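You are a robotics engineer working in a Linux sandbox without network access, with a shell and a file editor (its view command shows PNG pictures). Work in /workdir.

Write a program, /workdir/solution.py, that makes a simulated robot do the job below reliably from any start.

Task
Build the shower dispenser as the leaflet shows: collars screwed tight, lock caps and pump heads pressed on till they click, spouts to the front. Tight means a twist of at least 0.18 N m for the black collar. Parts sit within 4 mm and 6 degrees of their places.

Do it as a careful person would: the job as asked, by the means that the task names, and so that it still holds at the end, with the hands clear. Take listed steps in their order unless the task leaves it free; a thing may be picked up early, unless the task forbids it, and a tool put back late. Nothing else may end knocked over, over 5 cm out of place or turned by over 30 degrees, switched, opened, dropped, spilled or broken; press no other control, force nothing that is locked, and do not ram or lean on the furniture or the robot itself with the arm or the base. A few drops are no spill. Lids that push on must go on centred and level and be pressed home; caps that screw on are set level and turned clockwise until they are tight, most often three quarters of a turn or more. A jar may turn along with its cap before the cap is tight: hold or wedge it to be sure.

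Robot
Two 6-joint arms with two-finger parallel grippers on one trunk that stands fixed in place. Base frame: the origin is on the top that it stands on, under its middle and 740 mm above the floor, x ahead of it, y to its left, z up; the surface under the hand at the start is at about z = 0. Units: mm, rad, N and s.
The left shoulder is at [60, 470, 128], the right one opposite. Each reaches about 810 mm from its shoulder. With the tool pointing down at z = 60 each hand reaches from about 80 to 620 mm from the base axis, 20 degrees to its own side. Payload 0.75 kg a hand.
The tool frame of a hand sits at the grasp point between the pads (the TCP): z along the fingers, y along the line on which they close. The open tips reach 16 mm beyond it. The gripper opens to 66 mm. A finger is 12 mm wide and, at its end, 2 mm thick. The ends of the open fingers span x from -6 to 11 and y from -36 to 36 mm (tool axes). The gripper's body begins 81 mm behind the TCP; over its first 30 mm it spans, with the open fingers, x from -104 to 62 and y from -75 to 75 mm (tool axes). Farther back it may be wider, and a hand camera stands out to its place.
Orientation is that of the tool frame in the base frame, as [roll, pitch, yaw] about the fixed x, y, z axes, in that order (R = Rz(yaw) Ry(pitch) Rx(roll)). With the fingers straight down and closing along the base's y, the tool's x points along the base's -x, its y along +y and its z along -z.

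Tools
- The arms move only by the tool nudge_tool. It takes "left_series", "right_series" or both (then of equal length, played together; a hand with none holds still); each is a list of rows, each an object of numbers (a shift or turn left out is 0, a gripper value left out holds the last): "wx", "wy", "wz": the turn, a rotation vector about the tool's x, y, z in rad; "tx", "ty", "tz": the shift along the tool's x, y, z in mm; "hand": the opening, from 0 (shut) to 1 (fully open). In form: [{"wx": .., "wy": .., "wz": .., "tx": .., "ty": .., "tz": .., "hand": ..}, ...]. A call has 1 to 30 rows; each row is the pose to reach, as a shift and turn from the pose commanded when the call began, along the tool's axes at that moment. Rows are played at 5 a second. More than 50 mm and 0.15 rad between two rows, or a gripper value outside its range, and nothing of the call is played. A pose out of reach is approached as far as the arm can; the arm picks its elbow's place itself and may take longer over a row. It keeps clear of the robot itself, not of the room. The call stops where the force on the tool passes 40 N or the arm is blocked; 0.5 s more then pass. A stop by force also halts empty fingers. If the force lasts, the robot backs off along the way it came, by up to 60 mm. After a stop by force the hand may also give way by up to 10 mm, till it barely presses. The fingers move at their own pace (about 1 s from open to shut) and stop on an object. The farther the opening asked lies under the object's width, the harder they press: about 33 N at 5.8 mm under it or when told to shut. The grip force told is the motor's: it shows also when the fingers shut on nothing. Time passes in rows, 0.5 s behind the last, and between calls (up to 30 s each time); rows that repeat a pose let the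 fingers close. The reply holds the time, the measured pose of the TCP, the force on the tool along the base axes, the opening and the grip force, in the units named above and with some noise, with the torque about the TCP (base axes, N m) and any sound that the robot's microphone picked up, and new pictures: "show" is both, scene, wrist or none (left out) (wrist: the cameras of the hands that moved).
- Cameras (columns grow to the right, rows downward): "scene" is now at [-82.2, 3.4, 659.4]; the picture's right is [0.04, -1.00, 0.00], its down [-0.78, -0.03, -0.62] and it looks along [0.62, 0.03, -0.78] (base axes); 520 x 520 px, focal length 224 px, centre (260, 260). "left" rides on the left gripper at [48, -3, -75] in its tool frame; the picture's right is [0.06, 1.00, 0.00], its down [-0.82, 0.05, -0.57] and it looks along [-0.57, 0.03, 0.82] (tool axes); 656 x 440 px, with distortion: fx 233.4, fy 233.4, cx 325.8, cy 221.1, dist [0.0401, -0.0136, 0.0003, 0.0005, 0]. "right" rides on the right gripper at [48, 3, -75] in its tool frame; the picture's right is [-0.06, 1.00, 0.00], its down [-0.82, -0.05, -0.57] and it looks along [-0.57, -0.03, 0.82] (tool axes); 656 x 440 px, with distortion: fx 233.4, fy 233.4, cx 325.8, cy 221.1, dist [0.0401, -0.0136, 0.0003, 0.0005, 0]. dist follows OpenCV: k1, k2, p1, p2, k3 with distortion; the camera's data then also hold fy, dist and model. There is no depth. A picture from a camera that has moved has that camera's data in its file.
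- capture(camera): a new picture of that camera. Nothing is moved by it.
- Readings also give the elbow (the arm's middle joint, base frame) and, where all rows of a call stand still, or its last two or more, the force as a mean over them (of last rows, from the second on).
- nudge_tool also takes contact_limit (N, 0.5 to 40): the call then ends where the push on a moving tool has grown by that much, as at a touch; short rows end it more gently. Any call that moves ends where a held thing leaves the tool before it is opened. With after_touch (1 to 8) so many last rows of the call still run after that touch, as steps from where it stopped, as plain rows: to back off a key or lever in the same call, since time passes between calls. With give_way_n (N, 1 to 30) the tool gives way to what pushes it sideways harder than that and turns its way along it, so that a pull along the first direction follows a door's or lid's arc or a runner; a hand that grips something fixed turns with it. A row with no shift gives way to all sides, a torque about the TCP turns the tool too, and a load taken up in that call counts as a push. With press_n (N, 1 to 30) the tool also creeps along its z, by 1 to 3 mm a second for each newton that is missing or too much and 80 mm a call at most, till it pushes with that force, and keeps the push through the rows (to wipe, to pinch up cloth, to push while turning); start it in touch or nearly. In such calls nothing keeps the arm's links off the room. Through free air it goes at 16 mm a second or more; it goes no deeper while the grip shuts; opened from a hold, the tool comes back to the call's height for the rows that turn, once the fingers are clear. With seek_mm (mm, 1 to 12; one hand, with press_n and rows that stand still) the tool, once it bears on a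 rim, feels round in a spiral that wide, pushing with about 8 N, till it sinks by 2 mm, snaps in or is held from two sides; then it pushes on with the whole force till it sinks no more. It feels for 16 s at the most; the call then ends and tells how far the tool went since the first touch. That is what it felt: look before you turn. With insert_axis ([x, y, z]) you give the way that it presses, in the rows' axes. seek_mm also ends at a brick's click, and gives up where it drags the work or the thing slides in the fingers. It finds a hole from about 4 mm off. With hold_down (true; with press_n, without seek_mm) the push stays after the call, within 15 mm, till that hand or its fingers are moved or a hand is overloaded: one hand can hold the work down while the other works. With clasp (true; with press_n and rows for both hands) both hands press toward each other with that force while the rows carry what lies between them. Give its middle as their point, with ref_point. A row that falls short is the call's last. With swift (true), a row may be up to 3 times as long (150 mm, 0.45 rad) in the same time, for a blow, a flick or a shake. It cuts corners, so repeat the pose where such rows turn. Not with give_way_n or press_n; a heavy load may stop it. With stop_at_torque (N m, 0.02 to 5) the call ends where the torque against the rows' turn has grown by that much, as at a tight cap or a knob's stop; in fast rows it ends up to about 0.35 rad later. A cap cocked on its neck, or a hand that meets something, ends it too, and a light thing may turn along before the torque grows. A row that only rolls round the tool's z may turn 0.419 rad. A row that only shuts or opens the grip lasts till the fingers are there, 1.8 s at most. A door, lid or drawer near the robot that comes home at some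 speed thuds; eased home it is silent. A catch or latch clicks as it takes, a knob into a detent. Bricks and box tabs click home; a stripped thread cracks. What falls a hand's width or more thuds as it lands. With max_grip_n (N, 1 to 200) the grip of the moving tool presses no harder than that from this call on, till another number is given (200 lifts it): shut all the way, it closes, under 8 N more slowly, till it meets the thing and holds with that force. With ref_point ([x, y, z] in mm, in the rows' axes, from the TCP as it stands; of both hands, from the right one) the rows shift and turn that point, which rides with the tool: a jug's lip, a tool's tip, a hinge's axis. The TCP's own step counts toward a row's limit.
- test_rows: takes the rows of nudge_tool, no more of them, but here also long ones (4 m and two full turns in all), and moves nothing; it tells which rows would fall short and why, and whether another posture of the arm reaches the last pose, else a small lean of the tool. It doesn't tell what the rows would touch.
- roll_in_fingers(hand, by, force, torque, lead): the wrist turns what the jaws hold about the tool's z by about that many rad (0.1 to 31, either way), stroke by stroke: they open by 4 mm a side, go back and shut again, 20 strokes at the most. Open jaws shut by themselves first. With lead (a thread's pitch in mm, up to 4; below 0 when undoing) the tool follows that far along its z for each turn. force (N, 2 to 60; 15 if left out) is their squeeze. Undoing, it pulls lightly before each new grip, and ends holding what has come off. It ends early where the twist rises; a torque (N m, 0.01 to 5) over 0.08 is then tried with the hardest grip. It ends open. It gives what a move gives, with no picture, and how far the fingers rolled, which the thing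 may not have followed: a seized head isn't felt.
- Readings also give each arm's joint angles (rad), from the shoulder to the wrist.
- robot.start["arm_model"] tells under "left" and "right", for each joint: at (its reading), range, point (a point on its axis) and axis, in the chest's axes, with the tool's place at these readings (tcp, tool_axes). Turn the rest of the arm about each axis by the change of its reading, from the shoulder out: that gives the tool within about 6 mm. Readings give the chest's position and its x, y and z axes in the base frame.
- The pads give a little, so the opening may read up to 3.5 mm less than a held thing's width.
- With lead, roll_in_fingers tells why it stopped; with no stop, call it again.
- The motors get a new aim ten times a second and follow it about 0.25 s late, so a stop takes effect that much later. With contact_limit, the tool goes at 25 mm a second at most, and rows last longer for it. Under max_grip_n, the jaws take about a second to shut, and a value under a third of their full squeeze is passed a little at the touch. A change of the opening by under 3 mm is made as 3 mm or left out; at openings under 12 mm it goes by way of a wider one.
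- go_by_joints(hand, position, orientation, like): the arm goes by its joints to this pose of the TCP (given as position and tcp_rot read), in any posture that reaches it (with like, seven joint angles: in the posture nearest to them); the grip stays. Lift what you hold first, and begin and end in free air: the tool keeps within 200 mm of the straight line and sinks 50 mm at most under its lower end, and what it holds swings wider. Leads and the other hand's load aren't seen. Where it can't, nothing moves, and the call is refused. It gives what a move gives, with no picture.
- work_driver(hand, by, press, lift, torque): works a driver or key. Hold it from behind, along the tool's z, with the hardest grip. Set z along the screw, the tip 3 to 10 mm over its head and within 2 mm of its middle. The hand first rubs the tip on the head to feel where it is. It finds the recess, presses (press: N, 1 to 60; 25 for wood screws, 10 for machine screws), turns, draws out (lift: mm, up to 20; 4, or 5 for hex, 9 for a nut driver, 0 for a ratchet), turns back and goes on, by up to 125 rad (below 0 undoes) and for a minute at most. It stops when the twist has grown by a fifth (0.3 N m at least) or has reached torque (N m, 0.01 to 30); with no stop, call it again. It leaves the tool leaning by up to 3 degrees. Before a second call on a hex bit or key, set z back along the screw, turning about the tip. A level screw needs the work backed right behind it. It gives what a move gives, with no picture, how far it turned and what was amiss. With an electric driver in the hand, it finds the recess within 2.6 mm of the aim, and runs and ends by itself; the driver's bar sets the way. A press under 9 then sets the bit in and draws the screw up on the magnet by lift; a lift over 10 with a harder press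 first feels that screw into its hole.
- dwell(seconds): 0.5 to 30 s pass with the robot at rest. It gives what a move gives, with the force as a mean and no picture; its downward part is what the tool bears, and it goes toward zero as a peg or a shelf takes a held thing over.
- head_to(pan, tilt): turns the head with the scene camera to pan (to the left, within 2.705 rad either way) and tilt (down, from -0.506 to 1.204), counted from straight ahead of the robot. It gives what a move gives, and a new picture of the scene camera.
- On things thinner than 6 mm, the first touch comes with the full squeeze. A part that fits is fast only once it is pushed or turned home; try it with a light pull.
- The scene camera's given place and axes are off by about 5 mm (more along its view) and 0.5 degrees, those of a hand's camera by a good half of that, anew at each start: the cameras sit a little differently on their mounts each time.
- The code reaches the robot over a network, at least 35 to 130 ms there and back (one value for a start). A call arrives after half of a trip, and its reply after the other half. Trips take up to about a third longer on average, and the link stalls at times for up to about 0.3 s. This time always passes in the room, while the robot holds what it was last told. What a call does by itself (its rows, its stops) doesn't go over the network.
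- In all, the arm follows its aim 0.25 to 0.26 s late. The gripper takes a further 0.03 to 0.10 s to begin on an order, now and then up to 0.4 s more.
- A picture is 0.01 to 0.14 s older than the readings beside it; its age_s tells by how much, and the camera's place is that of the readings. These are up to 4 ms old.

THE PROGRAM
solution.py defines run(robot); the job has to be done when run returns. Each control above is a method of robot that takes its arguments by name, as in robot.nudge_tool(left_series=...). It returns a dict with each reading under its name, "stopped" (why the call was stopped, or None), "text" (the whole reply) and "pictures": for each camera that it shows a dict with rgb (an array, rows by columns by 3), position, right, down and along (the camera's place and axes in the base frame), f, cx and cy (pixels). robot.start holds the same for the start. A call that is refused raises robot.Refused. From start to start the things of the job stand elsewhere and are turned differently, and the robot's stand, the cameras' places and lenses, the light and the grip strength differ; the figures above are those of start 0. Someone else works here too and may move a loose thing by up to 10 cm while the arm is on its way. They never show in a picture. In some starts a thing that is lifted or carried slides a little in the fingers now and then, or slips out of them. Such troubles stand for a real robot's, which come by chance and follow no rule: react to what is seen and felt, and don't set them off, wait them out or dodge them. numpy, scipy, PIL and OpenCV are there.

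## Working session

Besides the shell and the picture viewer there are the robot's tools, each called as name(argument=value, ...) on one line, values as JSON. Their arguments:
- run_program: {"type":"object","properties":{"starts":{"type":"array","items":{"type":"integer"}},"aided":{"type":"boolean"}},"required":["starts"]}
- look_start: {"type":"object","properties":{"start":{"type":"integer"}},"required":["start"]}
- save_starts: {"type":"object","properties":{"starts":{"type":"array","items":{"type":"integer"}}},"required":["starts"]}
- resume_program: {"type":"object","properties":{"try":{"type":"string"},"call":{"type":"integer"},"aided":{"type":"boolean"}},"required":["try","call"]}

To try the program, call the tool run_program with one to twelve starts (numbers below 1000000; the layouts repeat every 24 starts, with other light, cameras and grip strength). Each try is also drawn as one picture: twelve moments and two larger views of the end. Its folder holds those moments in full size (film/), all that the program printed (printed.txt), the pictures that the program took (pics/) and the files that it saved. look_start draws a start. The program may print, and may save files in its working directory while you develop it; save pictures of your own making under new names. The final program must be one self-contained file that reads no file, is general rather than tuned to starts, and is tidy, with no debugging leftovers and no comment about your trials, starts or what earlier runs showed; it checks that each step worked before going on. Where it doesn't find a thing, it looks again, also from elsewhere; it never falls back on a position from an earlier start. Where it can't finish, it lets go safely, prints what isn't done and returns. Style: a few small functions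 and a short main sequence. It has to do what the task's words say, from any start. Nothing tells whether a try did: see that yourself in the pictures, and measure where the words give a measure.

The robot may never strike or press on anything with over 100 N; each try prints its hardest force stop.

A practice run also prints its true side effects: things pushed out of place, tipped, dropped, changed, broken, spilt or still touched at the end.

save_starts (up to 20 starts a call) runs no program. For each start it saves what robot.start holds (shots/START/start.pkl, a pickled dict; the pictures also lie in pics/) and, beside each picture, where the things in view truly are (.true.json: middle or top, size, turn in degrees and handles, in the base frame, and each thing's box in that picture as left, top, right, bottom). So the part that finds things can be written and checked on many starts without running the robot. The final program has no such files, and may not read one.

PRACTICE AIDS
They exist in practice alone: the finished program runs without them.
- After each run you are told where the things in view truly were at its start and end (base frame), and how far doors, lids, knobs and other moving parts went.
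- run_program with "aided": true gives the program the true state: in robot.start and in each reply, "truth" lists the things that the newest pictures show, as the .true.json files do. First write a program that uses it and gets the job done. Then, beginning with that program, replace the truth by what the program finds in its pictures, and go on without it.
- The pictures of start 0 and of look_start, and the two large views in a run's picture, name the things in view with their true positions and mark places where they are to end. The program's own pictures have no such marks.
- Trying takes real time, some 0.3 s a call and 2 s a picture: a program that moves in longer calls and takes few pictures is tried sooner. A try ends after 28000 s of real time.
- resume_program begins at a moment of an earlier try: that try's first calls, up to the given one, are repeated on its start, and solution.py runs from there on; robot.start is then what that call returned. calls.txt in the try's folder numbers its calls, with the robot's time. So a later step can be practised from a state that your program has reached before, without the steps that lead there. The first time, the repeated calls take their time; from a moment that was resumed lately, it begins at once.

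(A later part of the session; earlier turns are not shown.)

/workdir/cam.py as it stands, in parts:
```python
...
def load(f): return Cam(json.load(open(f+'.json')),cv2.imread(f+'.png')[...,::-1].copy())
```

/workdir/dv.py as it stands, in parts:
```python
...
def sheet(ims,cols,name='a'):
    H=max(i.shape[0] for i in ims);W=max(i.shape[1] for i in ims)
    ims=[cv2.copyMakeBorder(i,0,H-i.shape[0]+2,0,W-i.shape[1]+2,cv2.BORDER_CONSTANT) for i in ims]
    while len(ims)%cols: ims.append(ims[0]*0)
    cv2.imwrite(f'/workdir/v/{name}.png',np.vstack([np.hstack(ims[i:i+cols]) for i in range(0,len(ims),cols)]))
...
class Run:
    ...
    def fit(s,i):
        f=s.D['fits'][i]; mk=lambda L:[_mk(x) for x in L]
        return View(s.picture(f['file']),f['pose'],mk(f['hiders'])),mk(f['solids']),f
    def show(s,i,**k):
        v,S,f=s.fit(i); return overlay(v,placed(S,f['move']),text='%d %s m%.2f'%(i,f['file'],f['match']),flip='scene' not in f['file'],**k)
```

```bash
cd /workdir && cat src/h_job.py src/z_hooks.py dv.py
```

```text
# ---------------------------------------------------------------- handling parts

def take(bench, part, goal):
    """Looks at a part till its pose is sure, grips it in a way that suits the goal, and lifts it."""
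    kind = part.kind
    for _ in range(5):
        plan = best_plan(bench.arms, kind, part.pose, goal, bench.solids(part))
        if plan is None:
            return None
        arm, before = plan.arm, part.pose
        bench.park(but=arm)
        bench.travel(arm, raised(part.pose @ plan.grip, HOVER))
        bench.locate(arm.look(), part)
        change, tool = gap(before, part.pose), part.pose @ plan.grip
        if norm(change[:3]) < 8 and norm(change[3:]) < 0.15 and crowding(arm, tool, kind.opening, bench.solids(part)) < np.inf:
            break
    else:
        raise Trouble(f"the {kind.name} does not keep still")
    reach_for(arm, kind, tool)
    arm.grip(0)
    if not kind.width - 4.5 < arm.width < kind.width + 2:
        raise Trouble(f"the fingers did not close on the {kind.name}")
    if kind.stand and part.pose[2, 3] > kind.rest / 2:
        bench.stands[kind] = placed(kind.stand, part.pose)
    part.source = part.pose
    arm.load, arm.held = part, inv(arm.pose) @ part.pose
    arm.held[1, 3] -= apply(arm.held, kind.tips)[1]
    arm.go(arm.plumb(arm.pose, kind.stages[0]))
    return plan


def reach_for(arm, kind, tool):
    """From above a part, lowers the opened fingers around it."""
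    above = raised(tool, kind.top - kind.tips[2] + 3)
    arm.grip(kind.opening)
    arm.go(arm.path(arm.pose, above, 10))
    arm.settle(above, (0, 0, 10), within=0.7, turn=0.02)
    arm.go(arm.plumb(above, tool[2, 3] - above[2, 3], 5))
    arm.settle(tool, (0, 0, 10), within=0.5, turn=0.02, tries=2)


def let_go(arm, kind):
    """Eases off, opens the fingers and rises clear."""
    arm.load = None
    arm.follow([arm.joints] * 2, free=False)
    arm.grip(kind.opening)
    arm.go(arm.plumb(arm.pose, HOVER))
    arm.regain()
    arm.grip(OPEN)


def in_hand(arm, view):
    """Updates the pose of the held part, which may have slid between the pads, from the hand's view."""
    part, across, axis = arm.load, arm.pose[:3, 1], arm.load.pose[:3, 2]
    pivot = frame(apply(arm.pose, (2, 0, 9)), Rotation.from_matrix(np.c_[np.cross(across, axis), across, axis]).as_rotvec())
    spin = 0.04 if part.kind.period and len(part.kind.headings) > 2 else 0.003
    for scale in (1, 2.5):
        fit = Fit(view, part.solids, pivot, np.array([1.2 * scale, 0.25, 1.2 * scale, 0.003, 0.025 * scale, spin * scale]))
        if fit.match > 0.5:
            part.pose = fit.move @ part.pose
            arm.held = inv(arm.pose) @ part.pose
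            return


def line_up(bench, arm, host, offset, height):
    """Brings the held part to a height right over its place, going by the hand's view; gives the tool's pose at that place."""
    part = arm.load
    for _ in range(3):
        view = arm.look()
        in_hand(arm, view)
        goal = bench.register(view) @ host.pose @ offset if host else offset
        miss = gap(part.pose, raised(goal, height))
        arm.settle(raised(goal, height) @ inv(arm.held), arm.held[:3, 3], within=0.4, turn=0.008)
        if norm(miss[:2]) < 2.5 and norm(miss[3:]) < 0.04:
            break
    return goal @ inv(arm.held)


def lower(arm, tool, floor, push):
    """Sinks in short steps toward a height over the tool pose, and gives the height at which the tool stands then."""
    height = arm.pose[2, 3] - tool[2, 3]
    while height > floor + 0.7:
        aim = max(height - 6, floor)
        done = arm.follow([arm.joints_for(raised(tool, h)) for h in np.linspace(height, aim, 4)[1:]], push, free=False)
        before, height = height, arm.pose[2, 3] - tool[2, 3]
        if not done or before - height < 1:
            break
    return height


def press(arm, tool, force):
    """Bears down with a growing force; gives the height left over the tool pose."""
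    for push in np.linspace(0, force, 4)[1:]:
        here = raised(tool, arm.pose[2, 3] - tool[2, 3])
        if not arm.follow([arm.joints_for(here)] * 3, push, free=False):
            break
    return arm.pose[2, 3] - tool[2, 3]


def put(bench, arm, host, offset):
    """Sets the held part into its place at an offset from the host, or with no host onto the table, and lets go."""
    part, kind = arm.load, arm.load.kind
    stages = kind.stages if host or offset[2, 3] > 3 else (12,)
    goal = host.pose @ offset if host else offset
    bench.travel(arm, raised(goal, stages[0]) @ inv(arm.held))
    for attempt in range(3):
        for height, floor in zip(stages, [*stages[1:], -2]):
            tool = line_up(bench, arm, host, offset, height)
            left = lower(arm, tool, floor, 0 if floor > 0 else 2)
        if host and kind.snap and left < kind.snap + 2:
            left = press(arm, tool, 30)
        if left < (7 if kind is COLLAR else 3):
            let_go(arm, kind)
            part.pose = raised(goal, max(left, 0) * (kind is COLLAR))
            return
        arm.follow(arm.plumb(arm.pose, stages[0] - left), free=False)
        arm.regain()
    raise Trouble(f"the {kind.name} does not go into its place")


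def inspect(bench, arm, part):
    """Updates the pose of a part on the dispenser from a look by the hand."""
    view = arm.look()
    move = bench.register(view)
    view.pose, view.hiders = inv(move) @ view.pose, placed(view.hiders, inv(move))
    fit = Fit(view, part.solids, part.pose, (1, 1, 1.5, 0.01, 0.01, 0.04 if part.kind.period else 1e-4), bench.solids(part))
    part.pose = fit.move @ part.pose
    return move


def screw(bench, collar):
    """Turns a collar that sits on its neck until it is tight."""
    plan = best_plan(bench.arms, COLLAR, collar.pose, collar.pose, bench.solids(collar), tilts=(0,))
    arm = plan.arm
    bench.park(but=arm)
    bench.travel(arm, raised(collar.pose @ plan.grip, HOVER))
    move = inspect(bench, arm, collar)
    reach_for(arm, COLLAR, move @ upright(*collar.pose[:3, 3], yaw_of(collar.pose)) @ plan.grip)
    arm.read(bench.robot.roll_in_fingers(hand=arm.side, by=12, force=20, torque=0.3, lead=3))
    arm.aim, arm.lost = arm.joints, True
    arm.follow(arm.plumb(arm.pose, HOVER))
    arm.regain()
    arm.grip(OPEN)
    inspect(bench, arm, collar)


def recover(bench, part):
    """After a mishap, sets down what a hand still holds, and brings the hands clear."""
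    for arm in bench.arms:
        if arm.load and arm.width > part.kind.width - 6:
            put(bench, arm, None, part.source)
        elif arm.load:
            arm.load = None
            fell_back = norm(gap(part.source, part.pose)[:2]) < 10
            part.pose = part.source if fell_back else upright(*part.pose[:2, 3], 0, yaw_of(part.pose))
        if arm.width < OPEN - 3:
            let_go(arm, part.kind)
        arm.regain()


def move_part(bench, part, host, offset):
    """Takes a part to its place, or else to a spot on the table from which the next grip can; tells which it was."""
    plan = take(bench, part, host.pose @ offset)
    if plan:
        put(bench, plan.arm, host, offset @ plan.spin)
        inspect(bench, plan.arm, part)
        return True
    for x, y in bench.free_spots():
        plan = take(bench, part, upright(x, y))
        if plan:
            put(bench, plan.arm, None, upright(x, y) @ plan.spin)
            return False
    raise Trouble(f"no hand can get at the {part.kind.name}")


def install(bench, kind, host, offset):
    """Puts a part of the kind in its place at an offset from the host, trying anew after a mishap."""
    goal, trouble = host.pose @ offset, f"the {kind.name} is not found"
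    for _ in range(7):
        parts = [thing for thing in bench.loose if thing.kind is kind]
        if not parts:
            bench.survey()
            continue
        part = min(parts, key=lambda thing: norm(gap(thing.pose, goal)[:2]))
        try:
            if move_part(bench, part, host, offset):
                bench.loose.remove(part)
                bench.built.append(part)
                return part
        except Trouble as mishap:
            trouble = mishap
            recover(bench, part)
    raise Trouble(trouble)


def build(bench):
    bench.survey()
    for arm in reversed(bench.arms):
        bench.calibrate(arm)
    base = bench.built[0]
    bottles = [install(bench, BOTTLES[colour], base, upright(0, y, 5)) for colour, y in reversed(POCKETS.items())]
    for colour, y in POCKETS.items():
        install(bench, PLATES[colour], base, upright(-34.6, y, 5))
    install(bench, BAR, base, upright(0, 0, 88.5))
    for y in POSTS:
        install(bench, CAP, base, upright(0, y, 96.5))
    pumps = [install(bench, PUMP, bottle, upright(0, 0, 106)) for bottle in reversed(bottles)]
    for pump in pumps:
        screw(bench, install(bench, COLLAR, pump, upright(0, 0, -13.5)))
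    for pump in pumps:
        install(bench, HEAD, pump, upright(0, 0, 23.5, yaw_of(base.pose) - yaw_of(pump.pose)))


def run(robot):
    bench = Bench(robot)
    build(bench)
    bench.park()


# ================= DEV HOOKS
import pickle, traceback, time as _time, sys as _sys
np.set_printoptions(precision=2, suppress=True, linewidth=220)
DEV = dict(calls=[], fits=[], moves=[], notes=[])
_LOGF = open("dev.txt", "w")
def dlog(*a):
    t = DEV["calls"][-1][2].get("time",0) if DEV["calls"] else 0
    print("[%d %.0f]" % (len(DEV["calls"]), t), *a, file=_LOGF, flush=True)
class Proxy:
    def __init__(s, r): s.r = r; s.start = r.start; s.Refused = r.Refused; DEV["start"] = s.strip(r.start, 0)
    def strip(s, rep, n):
        for c, p in rep.get("pictures", {}).items(): p["file"] = "%03d_%s" % (n, c)
        out = dict(rep); out["pictures"] = {c: {k: v for k, v in p.items() if k != "rgb"} for c, p in rep.get("pictures", {}).items()}
        return out
    def __getattr__(s, name):
        def call(**kw):
            rep = getattr(s.r, name)(**kw)
            DEV["calls"].append((name, kw, s.strip(rep, len(DEV["calls"]) + 1)))
            if rep.get("stopped"): dlog("STOP", name, rep["stopped"][:150])
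            if name == "roll_in_fingers": dlog("ROLL", [l for l in rep["text"].splitlines() if not l.startswith(("left_", "right_", "chest", "head", "time"))][:8])
            for k in rep:
                if k not in s.start and k not in ("stopped", "text", "truth") and "joints allow" not in k and "mean force" not in k: dlog("KEY", k, str(rep[k])[:150])
            return rep
        return call
_vi = View.__init__
def _vinit(self, picture, *a, **k):
    _vi(self, picture, *a, **k); self.file = picture.get("file")
View.__init__ = _vinit
_SEEN = {}
def _raw(solids): return [_SEEN.setdefault(s.points.tobytes(), (s.points.astype(np.float32), s.planes.astype(np.float32), s.edges, s.normals.astype(np.float32))) for s in solids]
_fi = Fit.__init__
def _finit(self, view, solids, pivot, spread, hiders=(), *a, **k):
    _fi(self, view, solids, pivot, spread, hiders, *a, **k)
    f = _sys._getframe(1); who = f.f_code.co_name + "<" + f.f_back.f_code.co_name
    if who.startswith(("fit_standing", "<listcomp>", "find_mount")) and not (who.startswith("fit_standing<spot") and "scene" not in view.file and "fit" in f.f_locals): return
    DEV["fits"].append(dict(who=who, file=view.file, pose=view.pose, solids=_raw(solids), hiders=_raw([*hiders, *view.hiders]), pivot=pivot, spread=spread, move=self.move, match=self.match, step=self.step))
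    if not who.startswith(("fit_standing", "calibrate")): dlog("   fit", len(DEV["fits"]) - 1, who, view.file, self.step * [1, 1, 1, 57.3, 57.3, 57.3], "m %.2f n %d" % (self.match, self.count))
Fit.__init__ = _finit
_af = Arm.follow
def _follow(self, path, push=0.0, free=True, **o):
    q0, trim = self.joints, self.trim.copy(); done = _af(self, path, push, free, **o)
    DEV["moves"].append(dict(n=len(DEV["calls"]), side=self.side, who=_sys._getframe(1).f_code.co_name, q0=q0, want=path[-1], q=self.joints, aim=self.aim, way=self.way, trim=trim, push=push, free=free, done=done, lost=self.lost, rows=len(path), errors=self.errors))
    return done
Arm.follow = _follow
def _trace(owner, name, fmt):
    f = owner[name] if isinstance(owner, dict) else getattr(owner, name)
    def g(*a, **k):
        try: r = f(*a, **k)
        except Trouble as e: dlog(name.upper(), "TROUBLE", e); raise
        try: dlog(name.upper(), fmt(r, *a, **k))
        except Exception as e: dlog(name.upper(), "fmt", e)
        return r
    owner.__setitem__(name, g) if isinstance(owner, dict) else setattr(owner, name, g)
def _p(T): return "(%.1f %.1f %.1f | %.1f %.1f %.1f)" % (*T[:3, 3], *(57.3 * twist(upright(0, 0, 0, -yaw_of(T)) @ T)[3:5]), 57.3 * yaw_of(T))
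def _g(a, b): return "(%.1f %.1f %.1f | %.1f %.1f %.1f)" % tuple(gap(a, b) * [1, 1, 1, 57.3, 57.3, 57.3])
_G = globals()
_trace(_G, "take", lambda r, b, p, g: "%s %s" % (p.kind.name, r and "%s tilt %.0f cost %.1f w %.1f" % (r.arm.side, 57.3 * (np.pi - lean_of(r.grip)), r.cost, r.arm.width)))
_trace(_G, "lower", lambda r, a, t, f, p: "%.1f floor %s off %s F %s" % (r, f, _g(t, a.pose), a.reply[a.side + "_force"]))
_trace(_G, "press", lambda r, a, t, f: "%.1f off %s F %s" % (r, _g(t, a.pose), a.reply[a.side + "_force"]))
_trace(_G, "inspect", lambda r, b, a, p: "%s %s" % (p.kind.name, _p(inv(b.built[0].pose) @ p.pose)))
_trace(_G, "line_up", lambda r, b, a, h, o, z: "miss %s" % _g(raised(r, z), a.pose))
_trace(Bench, "locate", lambda r, b, v, p: "%s %s %s" % (p.kind.name, _p(p.pose), [(i, round(f["match"], 2)) for i, f in enumerate(DEV["fits"]) if f["file"] == v.file]))
_trace(_G, "recover", lambda r, *a: "")
_trace(_G, "move_part", lambda r, *a: "")
_trace(Bench, "survey", lambda r, b: " ".join("%s %.0f %.0f;" % (t.kind.name, *t.pose[:2, 3]) for t in b.built[:1] + b.fixed + b.loose))
_trace(Bench, "calibrate", lambda r, b, a: "%s %d %s" % (a.side, len(a.sightings), a.errors * ([1000] * 6 + [1] * 3)))
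_run = run
def run(robot):
    try: _run(Proxy(robot))
    except BaseException: dlog(traceback.format_exc()); print(traceback.format_exc()[-300:])
    finally: pickle.dump(DEV, open("dev.pkl", "wb"))
# dev helpers
import sys,glob,pickle,json,time,os
for f in sorted(glob.glob('/workdir/src/[a-y]_*.py')): exec(compile(open(f).read(),f,'exec'))
np.set_printoptions(precision=2,suppress=True,linewidth=200)
def pic(f):
    d=json.load(open(f+'.json')); d['rgb']=cv2.imread(f+'.png')[...,::-1]; return d
def overlay(view,solids,hiders=(),scale=1,gamma=.7,crop=None,text='',flip=True,spacing=3.):
    im=(255*(view.rgb.clip(0,255)/255)**gamma).astype(np.uint8)[...,::-1]
    uv=view.project(outline(view,solids,hiders,spacing)[0]) if len(solids) else np.zeros((0,2))
    o=np.zeros(2)
    if crop is not None:
        c=(uv.min(0)+uv.max(0))/2 if len(uv) else view.size/2; h=np.array(crop)
        o=np.clip(c-h/2,0,view.size-h).astype(int); im=im[o[1]:o[1]+h[1],o[0]:o[0]+h[0]]
    im=cv2.resize(im,None,fx=scale,fy=scale,interpolation=cv2.INTER_CUBIC)
    for u in (uv-o+.5)*scale-.5: cv2.circle(im,tuple(np.rint(u).astype(int).tolist()),int(scale>=2),(255,255,0),-1)
    if flip: im=im[::-1,::-1].copy()
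    cv2.putText(im,text,(4,14),0,.45,(0,0,255),1)
    return im
def sheet(ims,cols,name='a'):
    H=max(i.shape[0] for i in ims);W=max(i.shape[1] for i in ims)
    ims=[cv2.copyMakeBorder(i,0,H-i.shape[0]+2,0,W-i.shape[1]+2,cv2.BORDER_CONSTANT) for i in ims]
    while len(ims)%cols: ims.append(ims[0]*0)
    cv2.imwrite(f'/workdir/v/{name}.png',np.vstack([np.hstack(ims[i:i+cols]) for i in range(0,len(ims),cols)]))
def _mk(x):
    o=Solid(); o.points,o.planes,o.edges,o.normals=x[0].astype(float),x[1].astype(float),x[2],x[3].astype(float); return o
class Fake:
    def __init__(s,start): s.start=start
    def nudge_tool(s,**k): return s.rep
class Run:
    def __init__(s,name):
        s.dir=glob.glob(f'/workdir/runs/{name}')[0]; s.D=pickle.load(open(s.dir+'/dev.pkl','rb')); s.P={}; s.rep={}
        for c in('left','right','scene'):
            fs=sorted(glob.glob(f'{s.dir}/pics/*_{c}.png'),key=lambda f:int(os.path.basename(f).split('_')[0]))
            rs=[r for r in [s.D['start']]+[x[2] for x in s.D['calls']] if c in r['pictures']]
            if len(fs)!=len(rs): print('count differs',c,len(fs),len(rs))
            for f,r in zip(fs,rs): s.P[r['pictures'][c]['file']]=(f,r['pictures'][c]); s.rep[r['pictures'][c]['file']]=r
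    def picture(s,file): f,d=s.P[file]; return dict(d,rgb=cv2.imread(f)[...,::-1])
    def reply(s,file): return dict(s.rep[file],pictures={file.split('_')[1]:s.picture(file)})
    def fit(s,i):
        f=s.D['fits'][i]; mk=lambda L:[_mk(x) for x in L]
        return View(s.picture(f['file']),f['pose'],mk(f['hiders'])),mk(f['solids']),f
    def show(s,i,**k):
        v,S,f=s.fit(i); return overlay(v,placed(S,f['move']),text='%d %s m%.2f'%(i,f['file'],f['match']),flip='scene' not in f['file'],**k)
```

```bash
cd /workdir && cut -c1-210 runs/010_start6/dev.txt | head -90
```

```text
[5 12]    fit 0 survey<g 005_scene [ 3.26 -0.28 -6.13 -0.01  0.01  0.04] m 0.86 n 217
[5 12] SURVEY base 333 -2; pump rack 438 -302; leaflet 519 32; green bottle 455 3; orange bottle 454 114; purple bottle 423 342; pump 434 -246; pump 438 -302; pump 442 -358; lock bar 238 288; green name plate 3
[18 71] CALIBRATE right 6 [  1.3   -1.78  -3.78  27.11 -30.17 -25.54  -3.32  -5.34   0.46]
[32 118] CALIBRATE left 6 [ 14.97  -5.91   1.65 -19.38 -15.16 -36.56  -7.66  -3.95   2.55]
[34 127] LOCATE purple bottle (424.7 342.3 2.3 | 0.1 0.1 31.3) [(13, 0.77), (14, 0.21), (15, 0.22), (16, 0.76)]
[41 139] TAKE purple bottle left tilt 24 cost 1.5 w 22.0
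[44 149]    fit 17 in_hand<line_up 044_left [-0.54  0.13  1.3  -0.11 -0.38  0.56] m 0.78 n 269
[44 149]    fit 18 register<line_up 044_left [-0.47 -0.03 -0.46 -0.13  0.24  0.15] m 0.74 n 229
[48 154] LINE_UP miss (0.4 -0.0 0.8 | -0.0 0.2 0.0)
[53 160] LOWER 1.5 floor -2 off (0.7 -0.6 1.5 | -0.5 -0.4 -0.3) F [4.7, -7.0, 15.3]
[58 167]    fit 19 register<inspect 058_left [-0.65 -0.61 -0.49 -0.21  0.08  0.27] m 0.76 n 235
[58 167]    fit 20 inspect<g 058_left [ 0.49 -0.23  2.16  0.18  0.07  0.75] m 0.74 n 199
[58 167] INSPECT purple bottle (0.5 -80.2 7.2 | 0.2 0.1 0.8)
[58 167] MOVE_PART 
[60 172] LOCATE orange bottle (451.8 114.5 2.5 | -0.1 0.0 147.5) [(21, 0.73), (22, 0.27), (23, 0.75)]
[62 178] LOCATE orange bottle (452.0 115.0 3.3 | -0.2 0.2 147.5) [(24, 0.74), (25, 0.24), (26, 0.77)]
[71 192] TAKE orange bottle left tilt 12 cost 0.6 w 22.0
[73 198]    fit 27 in_hand<line_up 073_left [-0.22 -0.07  0.52  0.05 -0.25 -0.54] m 0.74 n 240
[73 198]    fit 28 register<line_up 073_left [-0.32 -0.48 -0.61 -0.15  0.2   0.16] m 0.87 n 373
[77 204] LINE_UP miss (-0.3 1.3 1.1 | -0.1 0.3 0.1)
[82 210] LOWER 3.2 floor -2 off (0.7 -0.8 3.2 | -0.6 -0.2 0.4) F [4.5, -5.4, 16.4]
[84 212]    fit 29 in_hand<line_up 084_left [ 0.   -0.09  0.02 -0.04  0.72 -1.62] m 0.77 n 236
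[84 212]    fit 30 register<line_up 084_left [-0.57 -0.47 -0.59 -0.19  0.18  0.21] m 0.86 n 390
[88 218] LINE_UP miss (-0.1 0.8 -2.3 | 0.1 0.5 0.0)
[93 224] LOWER 3.1 floor -2 off (0.3 -0.3 3.1 | -0.5 -0.0 0.6) F [2.8, -6.2, 16.9]
[95 226]    fit 31 in_hand<line_up 095_left [ 0.14  0.11 -0.03  0.05  0.48 -2.4 ] m 0.74 n 238
[95 226]    fit 32 register<line_up 095_left [-0.52 -0.36 -0.38 -0.18  0.17  0.22] m 0.86 n 410
[99 231] LINE_UP miss (0.4 0.0 0.3 | 0.0 -0.2 0.1)
[105 239] LOWER 3.0 floor -2 off (0.5 -0.6 3.0 | -0.5 -0.2 0.3) F [4.2, -6.6, 16.9]
[106 241] MOVE_PART TROUBLE the orange bottle does not go into its place
[108 247]    fit 33 in_hand<line_up 108_left [ 0.37  0.18 -0.44  0.11  0.7  -0.99] m 0.77 n 237
[112 252] LINE_UP miss (-0.1 0.7 -0.5 | -0.1 0.1 0.1)
[117 258] LOWER -0.1 floor -2 off (-0.5 -0.1 -0.1 | -0.1 0.1 0.0) F [2.0, -2.5, 10.2]
[121 264] RECOVER 
[123 266] LOCATE orange bottle (451.7 114.3 2.5 | -0.1 -0.1 57.6) [(34, 0.75), (35, 0.28), (36, 0.74)]
[125 270] LOCATE orange bottle (451.7 114.5 3.3 | -0.2 -0.2 57.3) [(37, 0.73), (38, 0.2), (39, 0.75)]
[133 283] TAKE orange bottle left tilt 12 cost 0.6 w 22.0
[135 289]    fit 40 in_hand<line_up 135_left [-0.67 -0.07  0.66 -0.01 -0.09 -0.04] m 0.71 n 242
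[135 289]    fit 41 register<line_up 135_left [-0.46 -0.38 -0.6  -0.26  0.24  0.24] m 0.88 n 376
[139 294] LINE_UP miss (0.4 0.5 -1.7 | 0.1 0.1 0.0)
[144 300] LOWER 3.0 floor -2 off (-0.1 0.2 3.0 | -0.0 -0.1 -0.0) F [1.6, -3.7, 12.5]
[149 307]    fit 42 register<inspect 149_left [-0.98 -0.42 -0.45 -0.18  0.25  0.27] m 0.77 n 527
[149 307]    fit 43 inspect<g 149_left [ 0.08  0.1   3.18  0.29  0.04 -1.08] m 0.64 n 222
[149 307] INSPECT orange bottle (0.1 0.1 8.2 | 0.3 0.0 -1.1)
[149 307] MOVE_PART 
[151 311] LOCATE green bottle (453.6 3.2 1.6 | -0.2 0.1 171.7) [(44, 0.71), (45, 0.3), (46, 0.73)]
[157 322] TAKE green bottle left tilt 24 cost 1.5 w 22.8
[160 331]    fit 47 in_hand<line_up 160_left [-0.78  0.    1.37 -0.09 -0.17 -0.24] m 0.77 n 271
[160 331]    fit 48 register<line_up 160_left [-0.04  0.01 -0.64 -0.3   0.15  0.01] m 0.76 n 632
[161 332] LINE_UP miss (0.3 0.4 -0.2 | -0.2 0.2 -0.1)
[166 338] LOWER 2.6 floor -2 off (0.3 -0.0 2.6 | -0.3 -0.3 -0.2) F [1.1, -2.3, 15.0]
[171 345]    fit 49 register<inspect 171_left [-0.69 -0.08 -1.14 -0.3   0.19  0.2 ] m 0.71 n 603
[171 345]    fit 50 inspect<g 171_left [-0.37  0.2   1.39 -0.05 -0.49 -0.12] m 0.66 n 195
[171 345] INSPECT green bottle (0.4 79.8 6.4 | -0.0 -0.5 179.9)
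[171 345] MOVE_PART 
[171 345] TAKE green name plate None
[171 345] TAKE green name plate None
[171 345] TAKE green name plate None
[171 345] TAKE green name plate None
[171 345] TAKE green name plate None
[171 345] TAKE green name plate None
[171 345] TAKE green name plate None
[171 345] TAKE green name plate None
[171 345] TAKE green name plate None
[171 345] TAKE green name plate None
[171 345] TAKE green name plate None
[171 345] TAKE green name plate None
[171 345] TAKE green name plate None
[171 345] MOVE_PART TROUBLE no hand can get at the green name plate
[171 345] RECOVER 
[171 345] TAKE green name plate None
[171 345] TAKE green name plate None
[171 345] TAKE green name plate None
[171 345] TAKE green name plate None
[171 345] TAKE green name plate None
[171 345] TAKE green name plate None
[171 345] TAKE green name plate None
[171 345] TAKE green name plate None
[171 345] TAKE green name plate None
[171 345] TAKE green name plate None
[171 345] TAKE green name plate None
[171 345] TAKE green name plate None
[171 345] TAKE green name plate None
[171 345] MOVE_PART TROUBLE no hand can get at the green name plate
[171 345] RECOVER 
[171 345] TAKE green name plate None
[171 345] TAKE green name plate None
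[171 345] TAKE green name plate None
[171 345] TAKE green name plate None
[171 345] TAKE green name plate None
```

```bash
cd /workdir && cut -c1-200 runs/010_start1/dev.txt | grep -n -A32 "green name plate (" | head -60
```

```text
77:[221 414] LOCATE green name plate (312.9 282.2 5.0 | 0.0 0.0 -1.6) [(72, 0.64), (73, 0.34), (74, 0.14), (75, 0.65)]
78-[226 423] TAKE green name plate left tilt 33 cost 13.5 w 50.9
79-[228 430]    fit 76 in_hand<line_up 228_left [-0.4   0.17  1.04 -0.08  0.03  0.09] m 0.74 n 153
80-[228 430]    fit 77 register<line_up 228_left [ 0.93 -0.49 -0.91 -0.52 -0.08 -0.2 ] m 0.52 n 887
81-[232 435] LINE_UP miss (-0.1 0.2 -0.5 | 0.0 0.4 -0.0)
82-[235 438] LOWER 17.9 floor -2 off (-0.0 0.3 17.9 | -0.4 -0.1 -0.0) F [-2.7, 3.6, 15.1]
83-[237 440]    fit 78 in_hand<line_up 237_left [ 0.03  0.14  0.2  -0.01  0.61  0.05] m 0.81 n 156
84-[237 440]    fit 79 register<line_up 237_left [ 0.78 -0.48 -0.96 -0.55 -0.02 -0.08] m 0.49 n 902
85-[237 440]    fit 80 register<line_up 237_left [ 0.73 -1.51 -1.44 -0.88  0.08 -0.47] m 0.48 n 903
86-[237 440] LINE_UP TROUBLE the dispenser is not seen where it should be
87-[237 440] MOVE_PART TROUBLE the dispenser is not seen where it should be
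88-[239 448]    fit 81 in_hand<line_up 239_left [ 0.65  0.08 -0.26 -0.04  0.57  0.06] m 0.69 n 155
89-[240 449] LINE_UP miss (0.0 0.1 -0.7 | -0.2 0.0 0.1)
90-[246 456] LOWER 0.5 floor -2 off (0.4 -0.4 0.5 | -0.5 -0.1 0.4) F [-1.2, 0.4, 11.8]
91-[250 462] RECOVER 
92:[252 464] LOCATE green name plate (313.9 280.4 5.5 | 0.0 0.1 0.2) [(82, 0.66), (83, 0.52), (84, 0.51), (85, 0.66)]
93-[258 474] TAKE green name plate left tilt 33 cost 12.4 w 50.9
94-[260 481]    fit 86 in_hand<line_up 260_left [-0.84  0.06  1.06  0.03 -0.32  0.01] m 0.77 n 152
95-[260 481]    fit 87 register<line_up 260_left [ 0.83 -0.44 -0.95 -0.52  0.01 -0.15] m 0.51 n 873
96-[261 483] LINE_UP miss (-0.2 0.1 -0.4 | 0.1 -0.1 0.2)
97-[264 486] LOWER 18.0 floor -2 off (0.1 -0.7 18.0 | -0.1 -0.1 -0.2) F [-2.7, -0.4, 17.3]
98-[266 488]    fit 88 in_hand<line_up 266_left [-0.34  0.02  0.36  0.06  1.42 -0.02] m 0.75 n 155
99-[266 488]    fit 89 register<line_up 266_left [ 0.98 -0.32 -1.17 -0.56 -0.05 -0.1 ] m 0.50 n 893
100-[266 488]    fit 90 register<line_up 266_left [ 3.63  1.72  1.38 -0.14 -1.25  0.04] m 0.44 n 885
101-[266 488] LINE_UP TROUBLE the dispenser is not seen where it should be
102-[266 488] MOVE_PART TROUBLE the dispenser is not seen where it should be
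103-[268 496]    fit 91 in_hand<line_up 268_left [ 0.72  0.05 -0.28  0.    0.73  0.01] m 0.73 n 154
104-[269 497] LINE_UP miss (0.5 0.1 -0.2 | 0.1 0.4 0.2)
105-[274 503] LOWER 0.4 floor -2 off (-0.2 0.7 0.4 | -0.0 -0.3 0.1) F [-4.7, 2.0, 15.1]
106-[278 509] RECOVER 
107:[280 512] LOCATE green name plate (313.4 280.9 5.5 | 0.0 0.1 0.7) [(92, 0.64), (93, 0.34), (94, 0.47), (95, 0.64)]
108-[289 525] TAKE green name plate left tilt 33 cost 12.2 w 51.0
109-[291 532]    fit 96 in_hand<line_up 291_left [-0.49  0.01  0.77  0.06 -0.41 -0.03] m 0.76 n 152
110-[291 532]    fit 97 register<line_up 291_left [ 1.   -0.75 -0.87 -0.54 -0.04 -0.16] m 0.51 n 886
111-[292 534] LINE_UP miss (0.4 0.0 -0.0 | 0.1 0.2 0.2)
112-[295 537] LOWER 18.2 floor -2 off (-0.7 -0.4 18.2 | -0.5 0.0 -0.3) F [-1.1, 2.0, 13.5]
113-[297 539]    fit 98 in_hand<line_up 297_left [-0.16  0.07  0.2   0.09  0.67 -0.04] m 0.83 n 155
114-[297 539]    fit 99 register<line_up 297_left [ 0.94 -0.72 -0.93 -0.6  -0.01 -0.13] m 0.51 n 892
115-[299 541]    fit 100 in_hand<line_up 299_left [-0.1   0.02  0.12  0.09  0.03 -0.04] m 0.75 n 155
116-[299 541]    fit 101 register<line_up 299_left [ 1.11 -0.34 -0.87 -0.52 -0.12 -0.17] m 0.53 n 889
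117-[299 541] LINE_UP miss (0.0 0.1 -0.6 | 0.2 0.2 0.2)
118-[302 545] LOWER 18.0 floor -2 off (-0.6 -0.7 18.0 | -0.4 -0.0 -0.2) F [-2.0, 0.7, 16.1]
119-[304 547]    fit 102 in_hand<line_up 304_left [-0.07  0.02  0.08  0.09  1.08 -0.05] m 0.79 n 153
120-[304 547]    fit 103 register<line_up 304_left [ 0.77 -0.37 -1.26 -0.47 -0.06 -0.12] m 0.49 n 899
121-[304 547]    fit 104 register<line_up 304_left [ 0.4  -0.89 -1.65 -0.62  0.13 -0.28] m 0.45 n 900
122-[304 547] LINE_UP TROUBLE the dispenser is not seen where it should be
123-[304 547] MOVE_PART TROUBLE the dispenser is not seen where it should be
124-[306 555]    fit 105 in_hand<line_up 306_left [ 0.68  0.05 -0.17  0.07  0.74 -0.03] m 0.73 n 153
125-[310 560] LINE_UP miss (0.2 -0.4 -0.0 | 0.0 0.1 0.2)
126-[316 566] LOWER 0.4 floor -2 off (0.5 -1.0 0.4 | -0.2 -0.1 -0.0) F [-5.3, 3.8, 13.2]
127-[320 572] RECOVER 
128:[322 574] LOCATE green name plate (313.4 279.6 5.5 | 0.0 0.2 0.9) [(106, 0.61), (107, 0.19), (108, 0.43), (109, 0.63)]
129-[331 588] TAKE green name plate left tilt 33 cost 12.2 w 51.0
130-[333 595]    fit 110 in_hand<line_up 333_left [-0.69 -0.01  0.82  0.08 -0.36 -0.04] m 0.74 n 152
131-[333 595]    fit 111 register<line_up 333_left [ 0.61 -0.35 -1.31 -0.47  0.15 -0.29] m 0.48 n 880
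132-[333 595]    fit 112 register<line_up 333_left [ 1.24 -0.75 -0.99 -0.69 -0.12 -0.21] m 0.51 n 878
133-[334 597] LINE_UP miss (0.4 -0.1 -0.8 | 0.1 0.3 0.3)
134-[337 600] LOWER 17.9 floor -2 off (-0.9 -0.6 17.9 | -0.2 0.1 -0.3) F [-2.4, 1.4, 14.9]
135-[339 602]    fit 113 in_hand<line_up 339_left [-0.28  0.07  0.33  0.11  1.27 -0.05] m 0.75 n 155
136-[339 602]    fit 114 register<line_up 339_left [ 0.91 -0.53 -0.99 -0.57 -0.07 -0.16] m 0.50 n 885
```

```bash
cd /workdir && export OMP_NUM_THREADS=1 OPENBLAS_NUM_THREADS=1 && cat > t26.py <<'E'
from dv import *
R=Run('010_start1')
sheet([R.show(77,scale=2)],1)
E
python3 t26.py; ls shots/0 shots/0/pics; python3 -c "
import json
d=json.load(open('/workdir/shots/0/pics/000_scene.true.json'))
print(json.dumps(d)[:3500])"
```

```text
shots/0:
pics
start.pkl

shots/0/pics:
000_left.json
000_left.png
000_left.true.json
000_right.json
000_right.png
000_right.true.json
000_scene.json
000_scene.png
000_scene.true.json
{"time_s": 0.0, "things": [{"name": "green dispenser bottle", "centre": [473.0, 272.0, 53.0], "size": [50.0, 50.0, 106.0], "yaw": -88.0, "tilt": 0, "foot_top_z": [0.0, 106.0], "box": [184, 230, 204, 257]}, {"name": "green name plate", "centre": [319.0, 238.0, 22.0], "size": [52.0, 7.0, 36.0], "yaw": -90.0, "tilt": 0, "foot_top_z": [4.0, 40.0], "box": [187, 278, 205, 285]}, {"name": "dip tube pump", "centre": [434.0, -244.0, 71.0], "size": [24.0, 24.0, 125.0], "yaw": -90.0, "tilt": 0, "foot_top_z": [8.0, 133.0], "box": [331, 238, 342, 262]}, {"name": "orange dispenser bottle", "centre": [445.0, -16.0, 53.0], "size": [50.0, 50.0, 106.0], "yaw": -125.0, "tilt": 0, "foot_top_z": [0.0, 106.0], "box": [262, 238, 280, 266]}, {"name": "orange name plate", "centre": [319.0, 362.0, 22.0], "size": [52.0, 7.0, 36.0], "yaw": -90.0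, "tilt": 0, "foot_top_z": [4.0, 40.0], "box": [151, 277, 170, 284]}, {"name": "dip tube pump", "centre": [434.0, -300.0, 71.0], "size": [24.0, 24.0, 125.0], "yaw": -90.0, "tilt": 0, "foot_top_z": [8.0, 133.0], "box": [346, 238, 359, 262]}, {"name": "purple dispenser bottle", "centre": [465.0, 151.0, 53.0], "size": [50.0, 50.0, 106.0], "yaw": -81.0, "tilt": 0, "foot_top_z": [0.0, 106.0], "box": [218, 233, 234, 259]}, {"name": "purple name plate", "centre": [319.0, 300.0, 22.0], "size": [52.0, 7.0, 36.0], "yaw": -90.0, "tilt": 0, "foot_top_z": [4.0, 40.0], "box": [169, 278, 187, 285]}, {"name": "dip tube pump", "centre": [434.0, -356.0, 71.0], "size": [24.0, 24.0, 125.0], "yaw": -90.0, "tilt": 0, "foot_top_z": [8.0, 133.0], "box": [361, 238, 376, 263]}, {"name": "lock bar", "centre": [239.0, 291.0, 16.0], "size": [284.0, 42.0, 8.0], "yaw": -92.0, "tilt": 0, "foot_top_z": [12.0, 20.0], "box": [129, 295, 220, 313]}, {"name": "black collar", "centre": [349.0, -251.0, 9.0], "size": [33.0, 31.0, 18.0], "yaw": -113.0, "tilt": 0, "foot_top_z": [0.0, 18.0], "box": [332, 275, 343, 286]}, {"name": "pump head", "centre": [146.0, -110.0, 11.0], "size": [21.0, 43.0, 21.0], "yaw": -54.0, "tilt": 0, "foot_top_z": [0.0, 21.0], "box": [296, 329, 308, 343]}, {"name": "black collar", "centre": [343.0, -327.0, 9.0], "size": [33.0, 31.0, 18.0], "yaw": -87.0, "tilt": 0, "foot_top_z": [0.0, 18.0], "box": [354, 277, 366, 288]}, {"name": "pump head", "centre": [161.0, -169.0, 11.0], "size": [21.0, 43.0, 21.0], "yaw": -74.0, "tilt": 0, "foot_top_z": [0.0, 21.0], "box": [316, 325, 326, 339]}, {"name": "black collar", "centre": [331.0, -413.0, 9.0], "size": [33.0, 31.0, 18.0], "yaw": -141.0, "tilt": 0, "foot_top_z": [0.0, 18.0], "box": [380, 281, 392, 292]}, {"name": "pump head", "centre": [127.0, -353.0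, 11.0], "size": [21.0, 43.0, 21.0], "yaw": -145.0, "tilt": 0, "foot_top_z": [0.0, 21.0], "box": [383, 340, 396, 351]}]}
```

View /workdir/v/a.png

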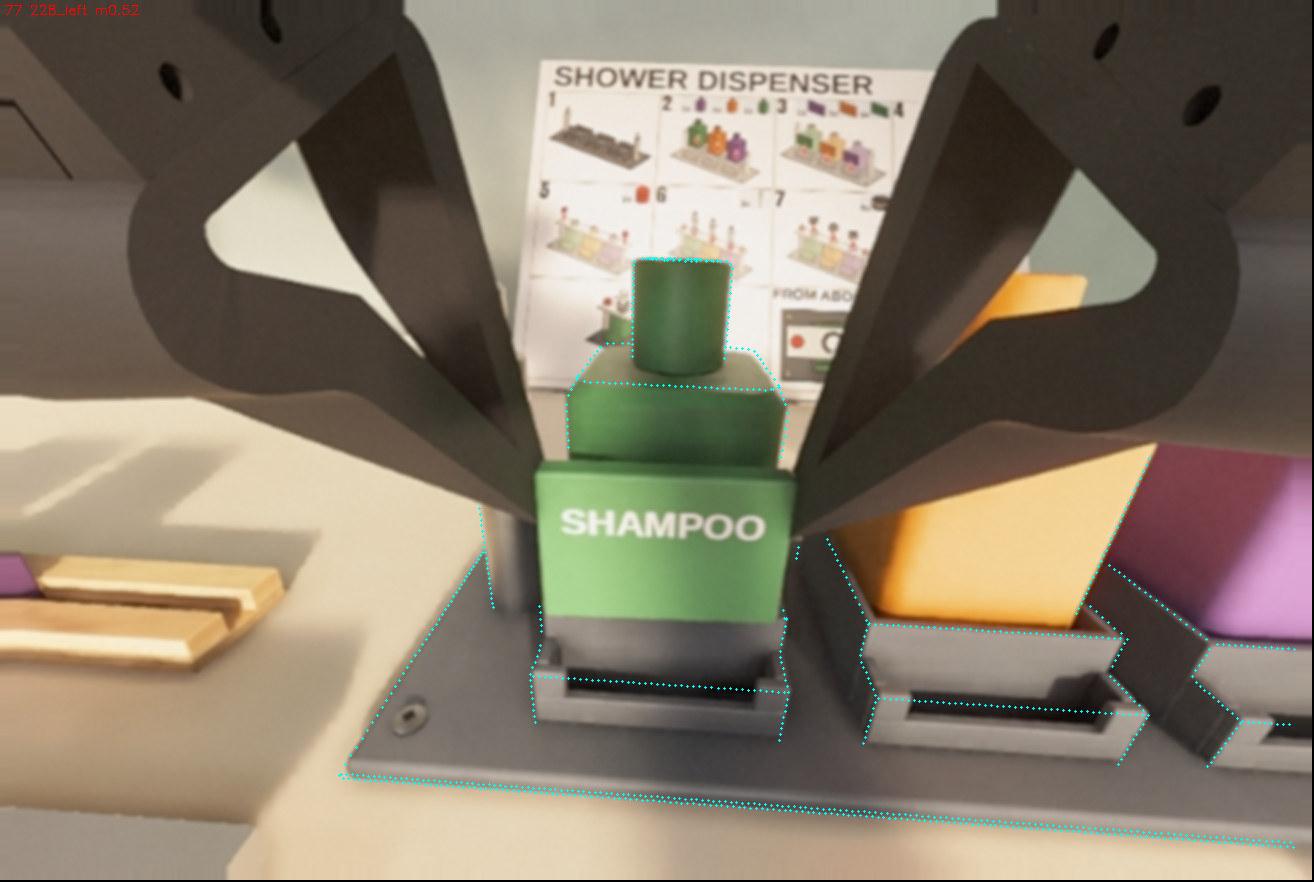

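```bash
cd /workdir && export OMP_NUM_THREADS=1 OPENBLAS_NUM_THREADS=1 && cat dims.py | head -50; cat > t26.py <<'E'
from dv import *
R=Run('010_start1')
ims=[]
for i in (77,79):
    v,S,f=R.fit(i)
    im=(255*(v.rgb.clip(0,255)/255)**.7).astype(np.uint8)[::-1,::-1,::-1]
    ims.append(cv2.resize(im[280:400,250:600],None,fx=4,fy=4,interpolation=cv2.INTER_CUBIC))
sheet(ims,1)
E
python3 t26.py
```

```text
from dv import *
def sample(view,solids,hiders):
    """outline points as (solid, a, b, t)"""
    X,Dr=outline(view,solids,hiders,2.0); A=np.vstack([s.points[s.edges[:,0]] for s in solids]);Bp=np.vstack([s.points[s.edges[:,1]] for s in solids])
    off=np.cumsum([0]+[len(s.points) for s in solids]);E=np.vstack([s.edges+o for s,o in zip(solids,off)])
    d=Bp-A;t=(((X[:,None]-A)*d).sum(2)/(d*d).sum(1)).clip(0,1);e=norm(A+t[...,None]*d-X[:,None],axis=2).argmin(1)
    return X,Dr,E[e],t[np.arange(len(X)),e]
def fitdims(make,par,items,psig=2.,vsig=(.6,.6,.6,.003,.003,.003),osig=(3,3,1,1e-4,1e-4,.05),reaches=(3,2,2,1.5,1.5),fixed=()):
    """items: list of (view,objid,pose). returns par, per-item pose"""
    names=list(par);x0=np.array([par[k] for k in names],float);n=len(x0);ids=sorted({i for _,i,_ in items})
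    sig=np.r_[[1e-4 if k in fixed else psig for k in names],np.tile(osig,len(ids)),np.tile(vsig,len(items))];x=np.zeros(len(sig))
    pts=lambda p:np.vstack([s.points for s in make(type('o',(),dict(zip(names,p))))])
    def poses(x):
        out=[]
        for k,(v,i,T) in enumerate(items):
            d=x[n+6*ids.index(i):][:6]+x[n+6*len(ids)+6*k:][:6];out.append(T@frame(d[:3],d[3:]))
        return out
    for reach in reaches:
        p=x0+x[:n];S=make(type('o',(),dict(zip(names,p))));P0=pts(p);dP=[(pts(p+.01*e)-P0)*100 for e in np.eye(n)];Js=[];O=[];C=[]
        for k,((v,i,_),T) in enumerate(zip(items,poses(x))):
            X,Dr,E,t=sample(v,placed(S,T),[])
            if len(X)<5: continue
            px,nr,rt=linearise(v,X,Dr,T);o,c=nearest_edges(v,px,nr,reach);r6=(nr[...,None]*rt).sum(1)
            Jm=np.zeros((len(X),len(x)));Jm[:,n+6*ids.index(i):][:,:6]=r6;Jm[:,n+6*len(ids)+6*k:][:,:6]=r6
            for j in range(n): Jm[:,j]=((dP[j][E[:,0]]*(1-t[:,None])+dP[j][E[:,1]]*t[:,None])*r6[:,:3]).sum(1)
            Js.append(Jm);O.append(o);C.append(c)
        Jm=np.vstack(Js);o=np.concatenate(O);c=np.concatenate(C);d=np.zeros(len(x));sc=reach/3
        for _ in range(6):
            r=o-Jm@d;W=Jm.T*c/(1+(r/sc)**2)/(2*sc)**2;cov=inv(W@Jm+np.diag(sig**-2.));d=cov@(W@o-x/sig**2)
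        x=x+d
    print(' '.join('%s=%.2f(%.2f)'%(k,a,b) for k,a,b in zip(names,x0+x[:n],np.sqrt(np.diag(cov)))),'match %.2f'%np.mean((abs(r)<.8)&(c>.25)))
    return make(type('o',(),dict(zip(names,x0+x[:n])))),poses(x),x[n:n+6*len(ids)].reshape(-1,6),x[n+6*len(ids):].reshape(-1,6)
```

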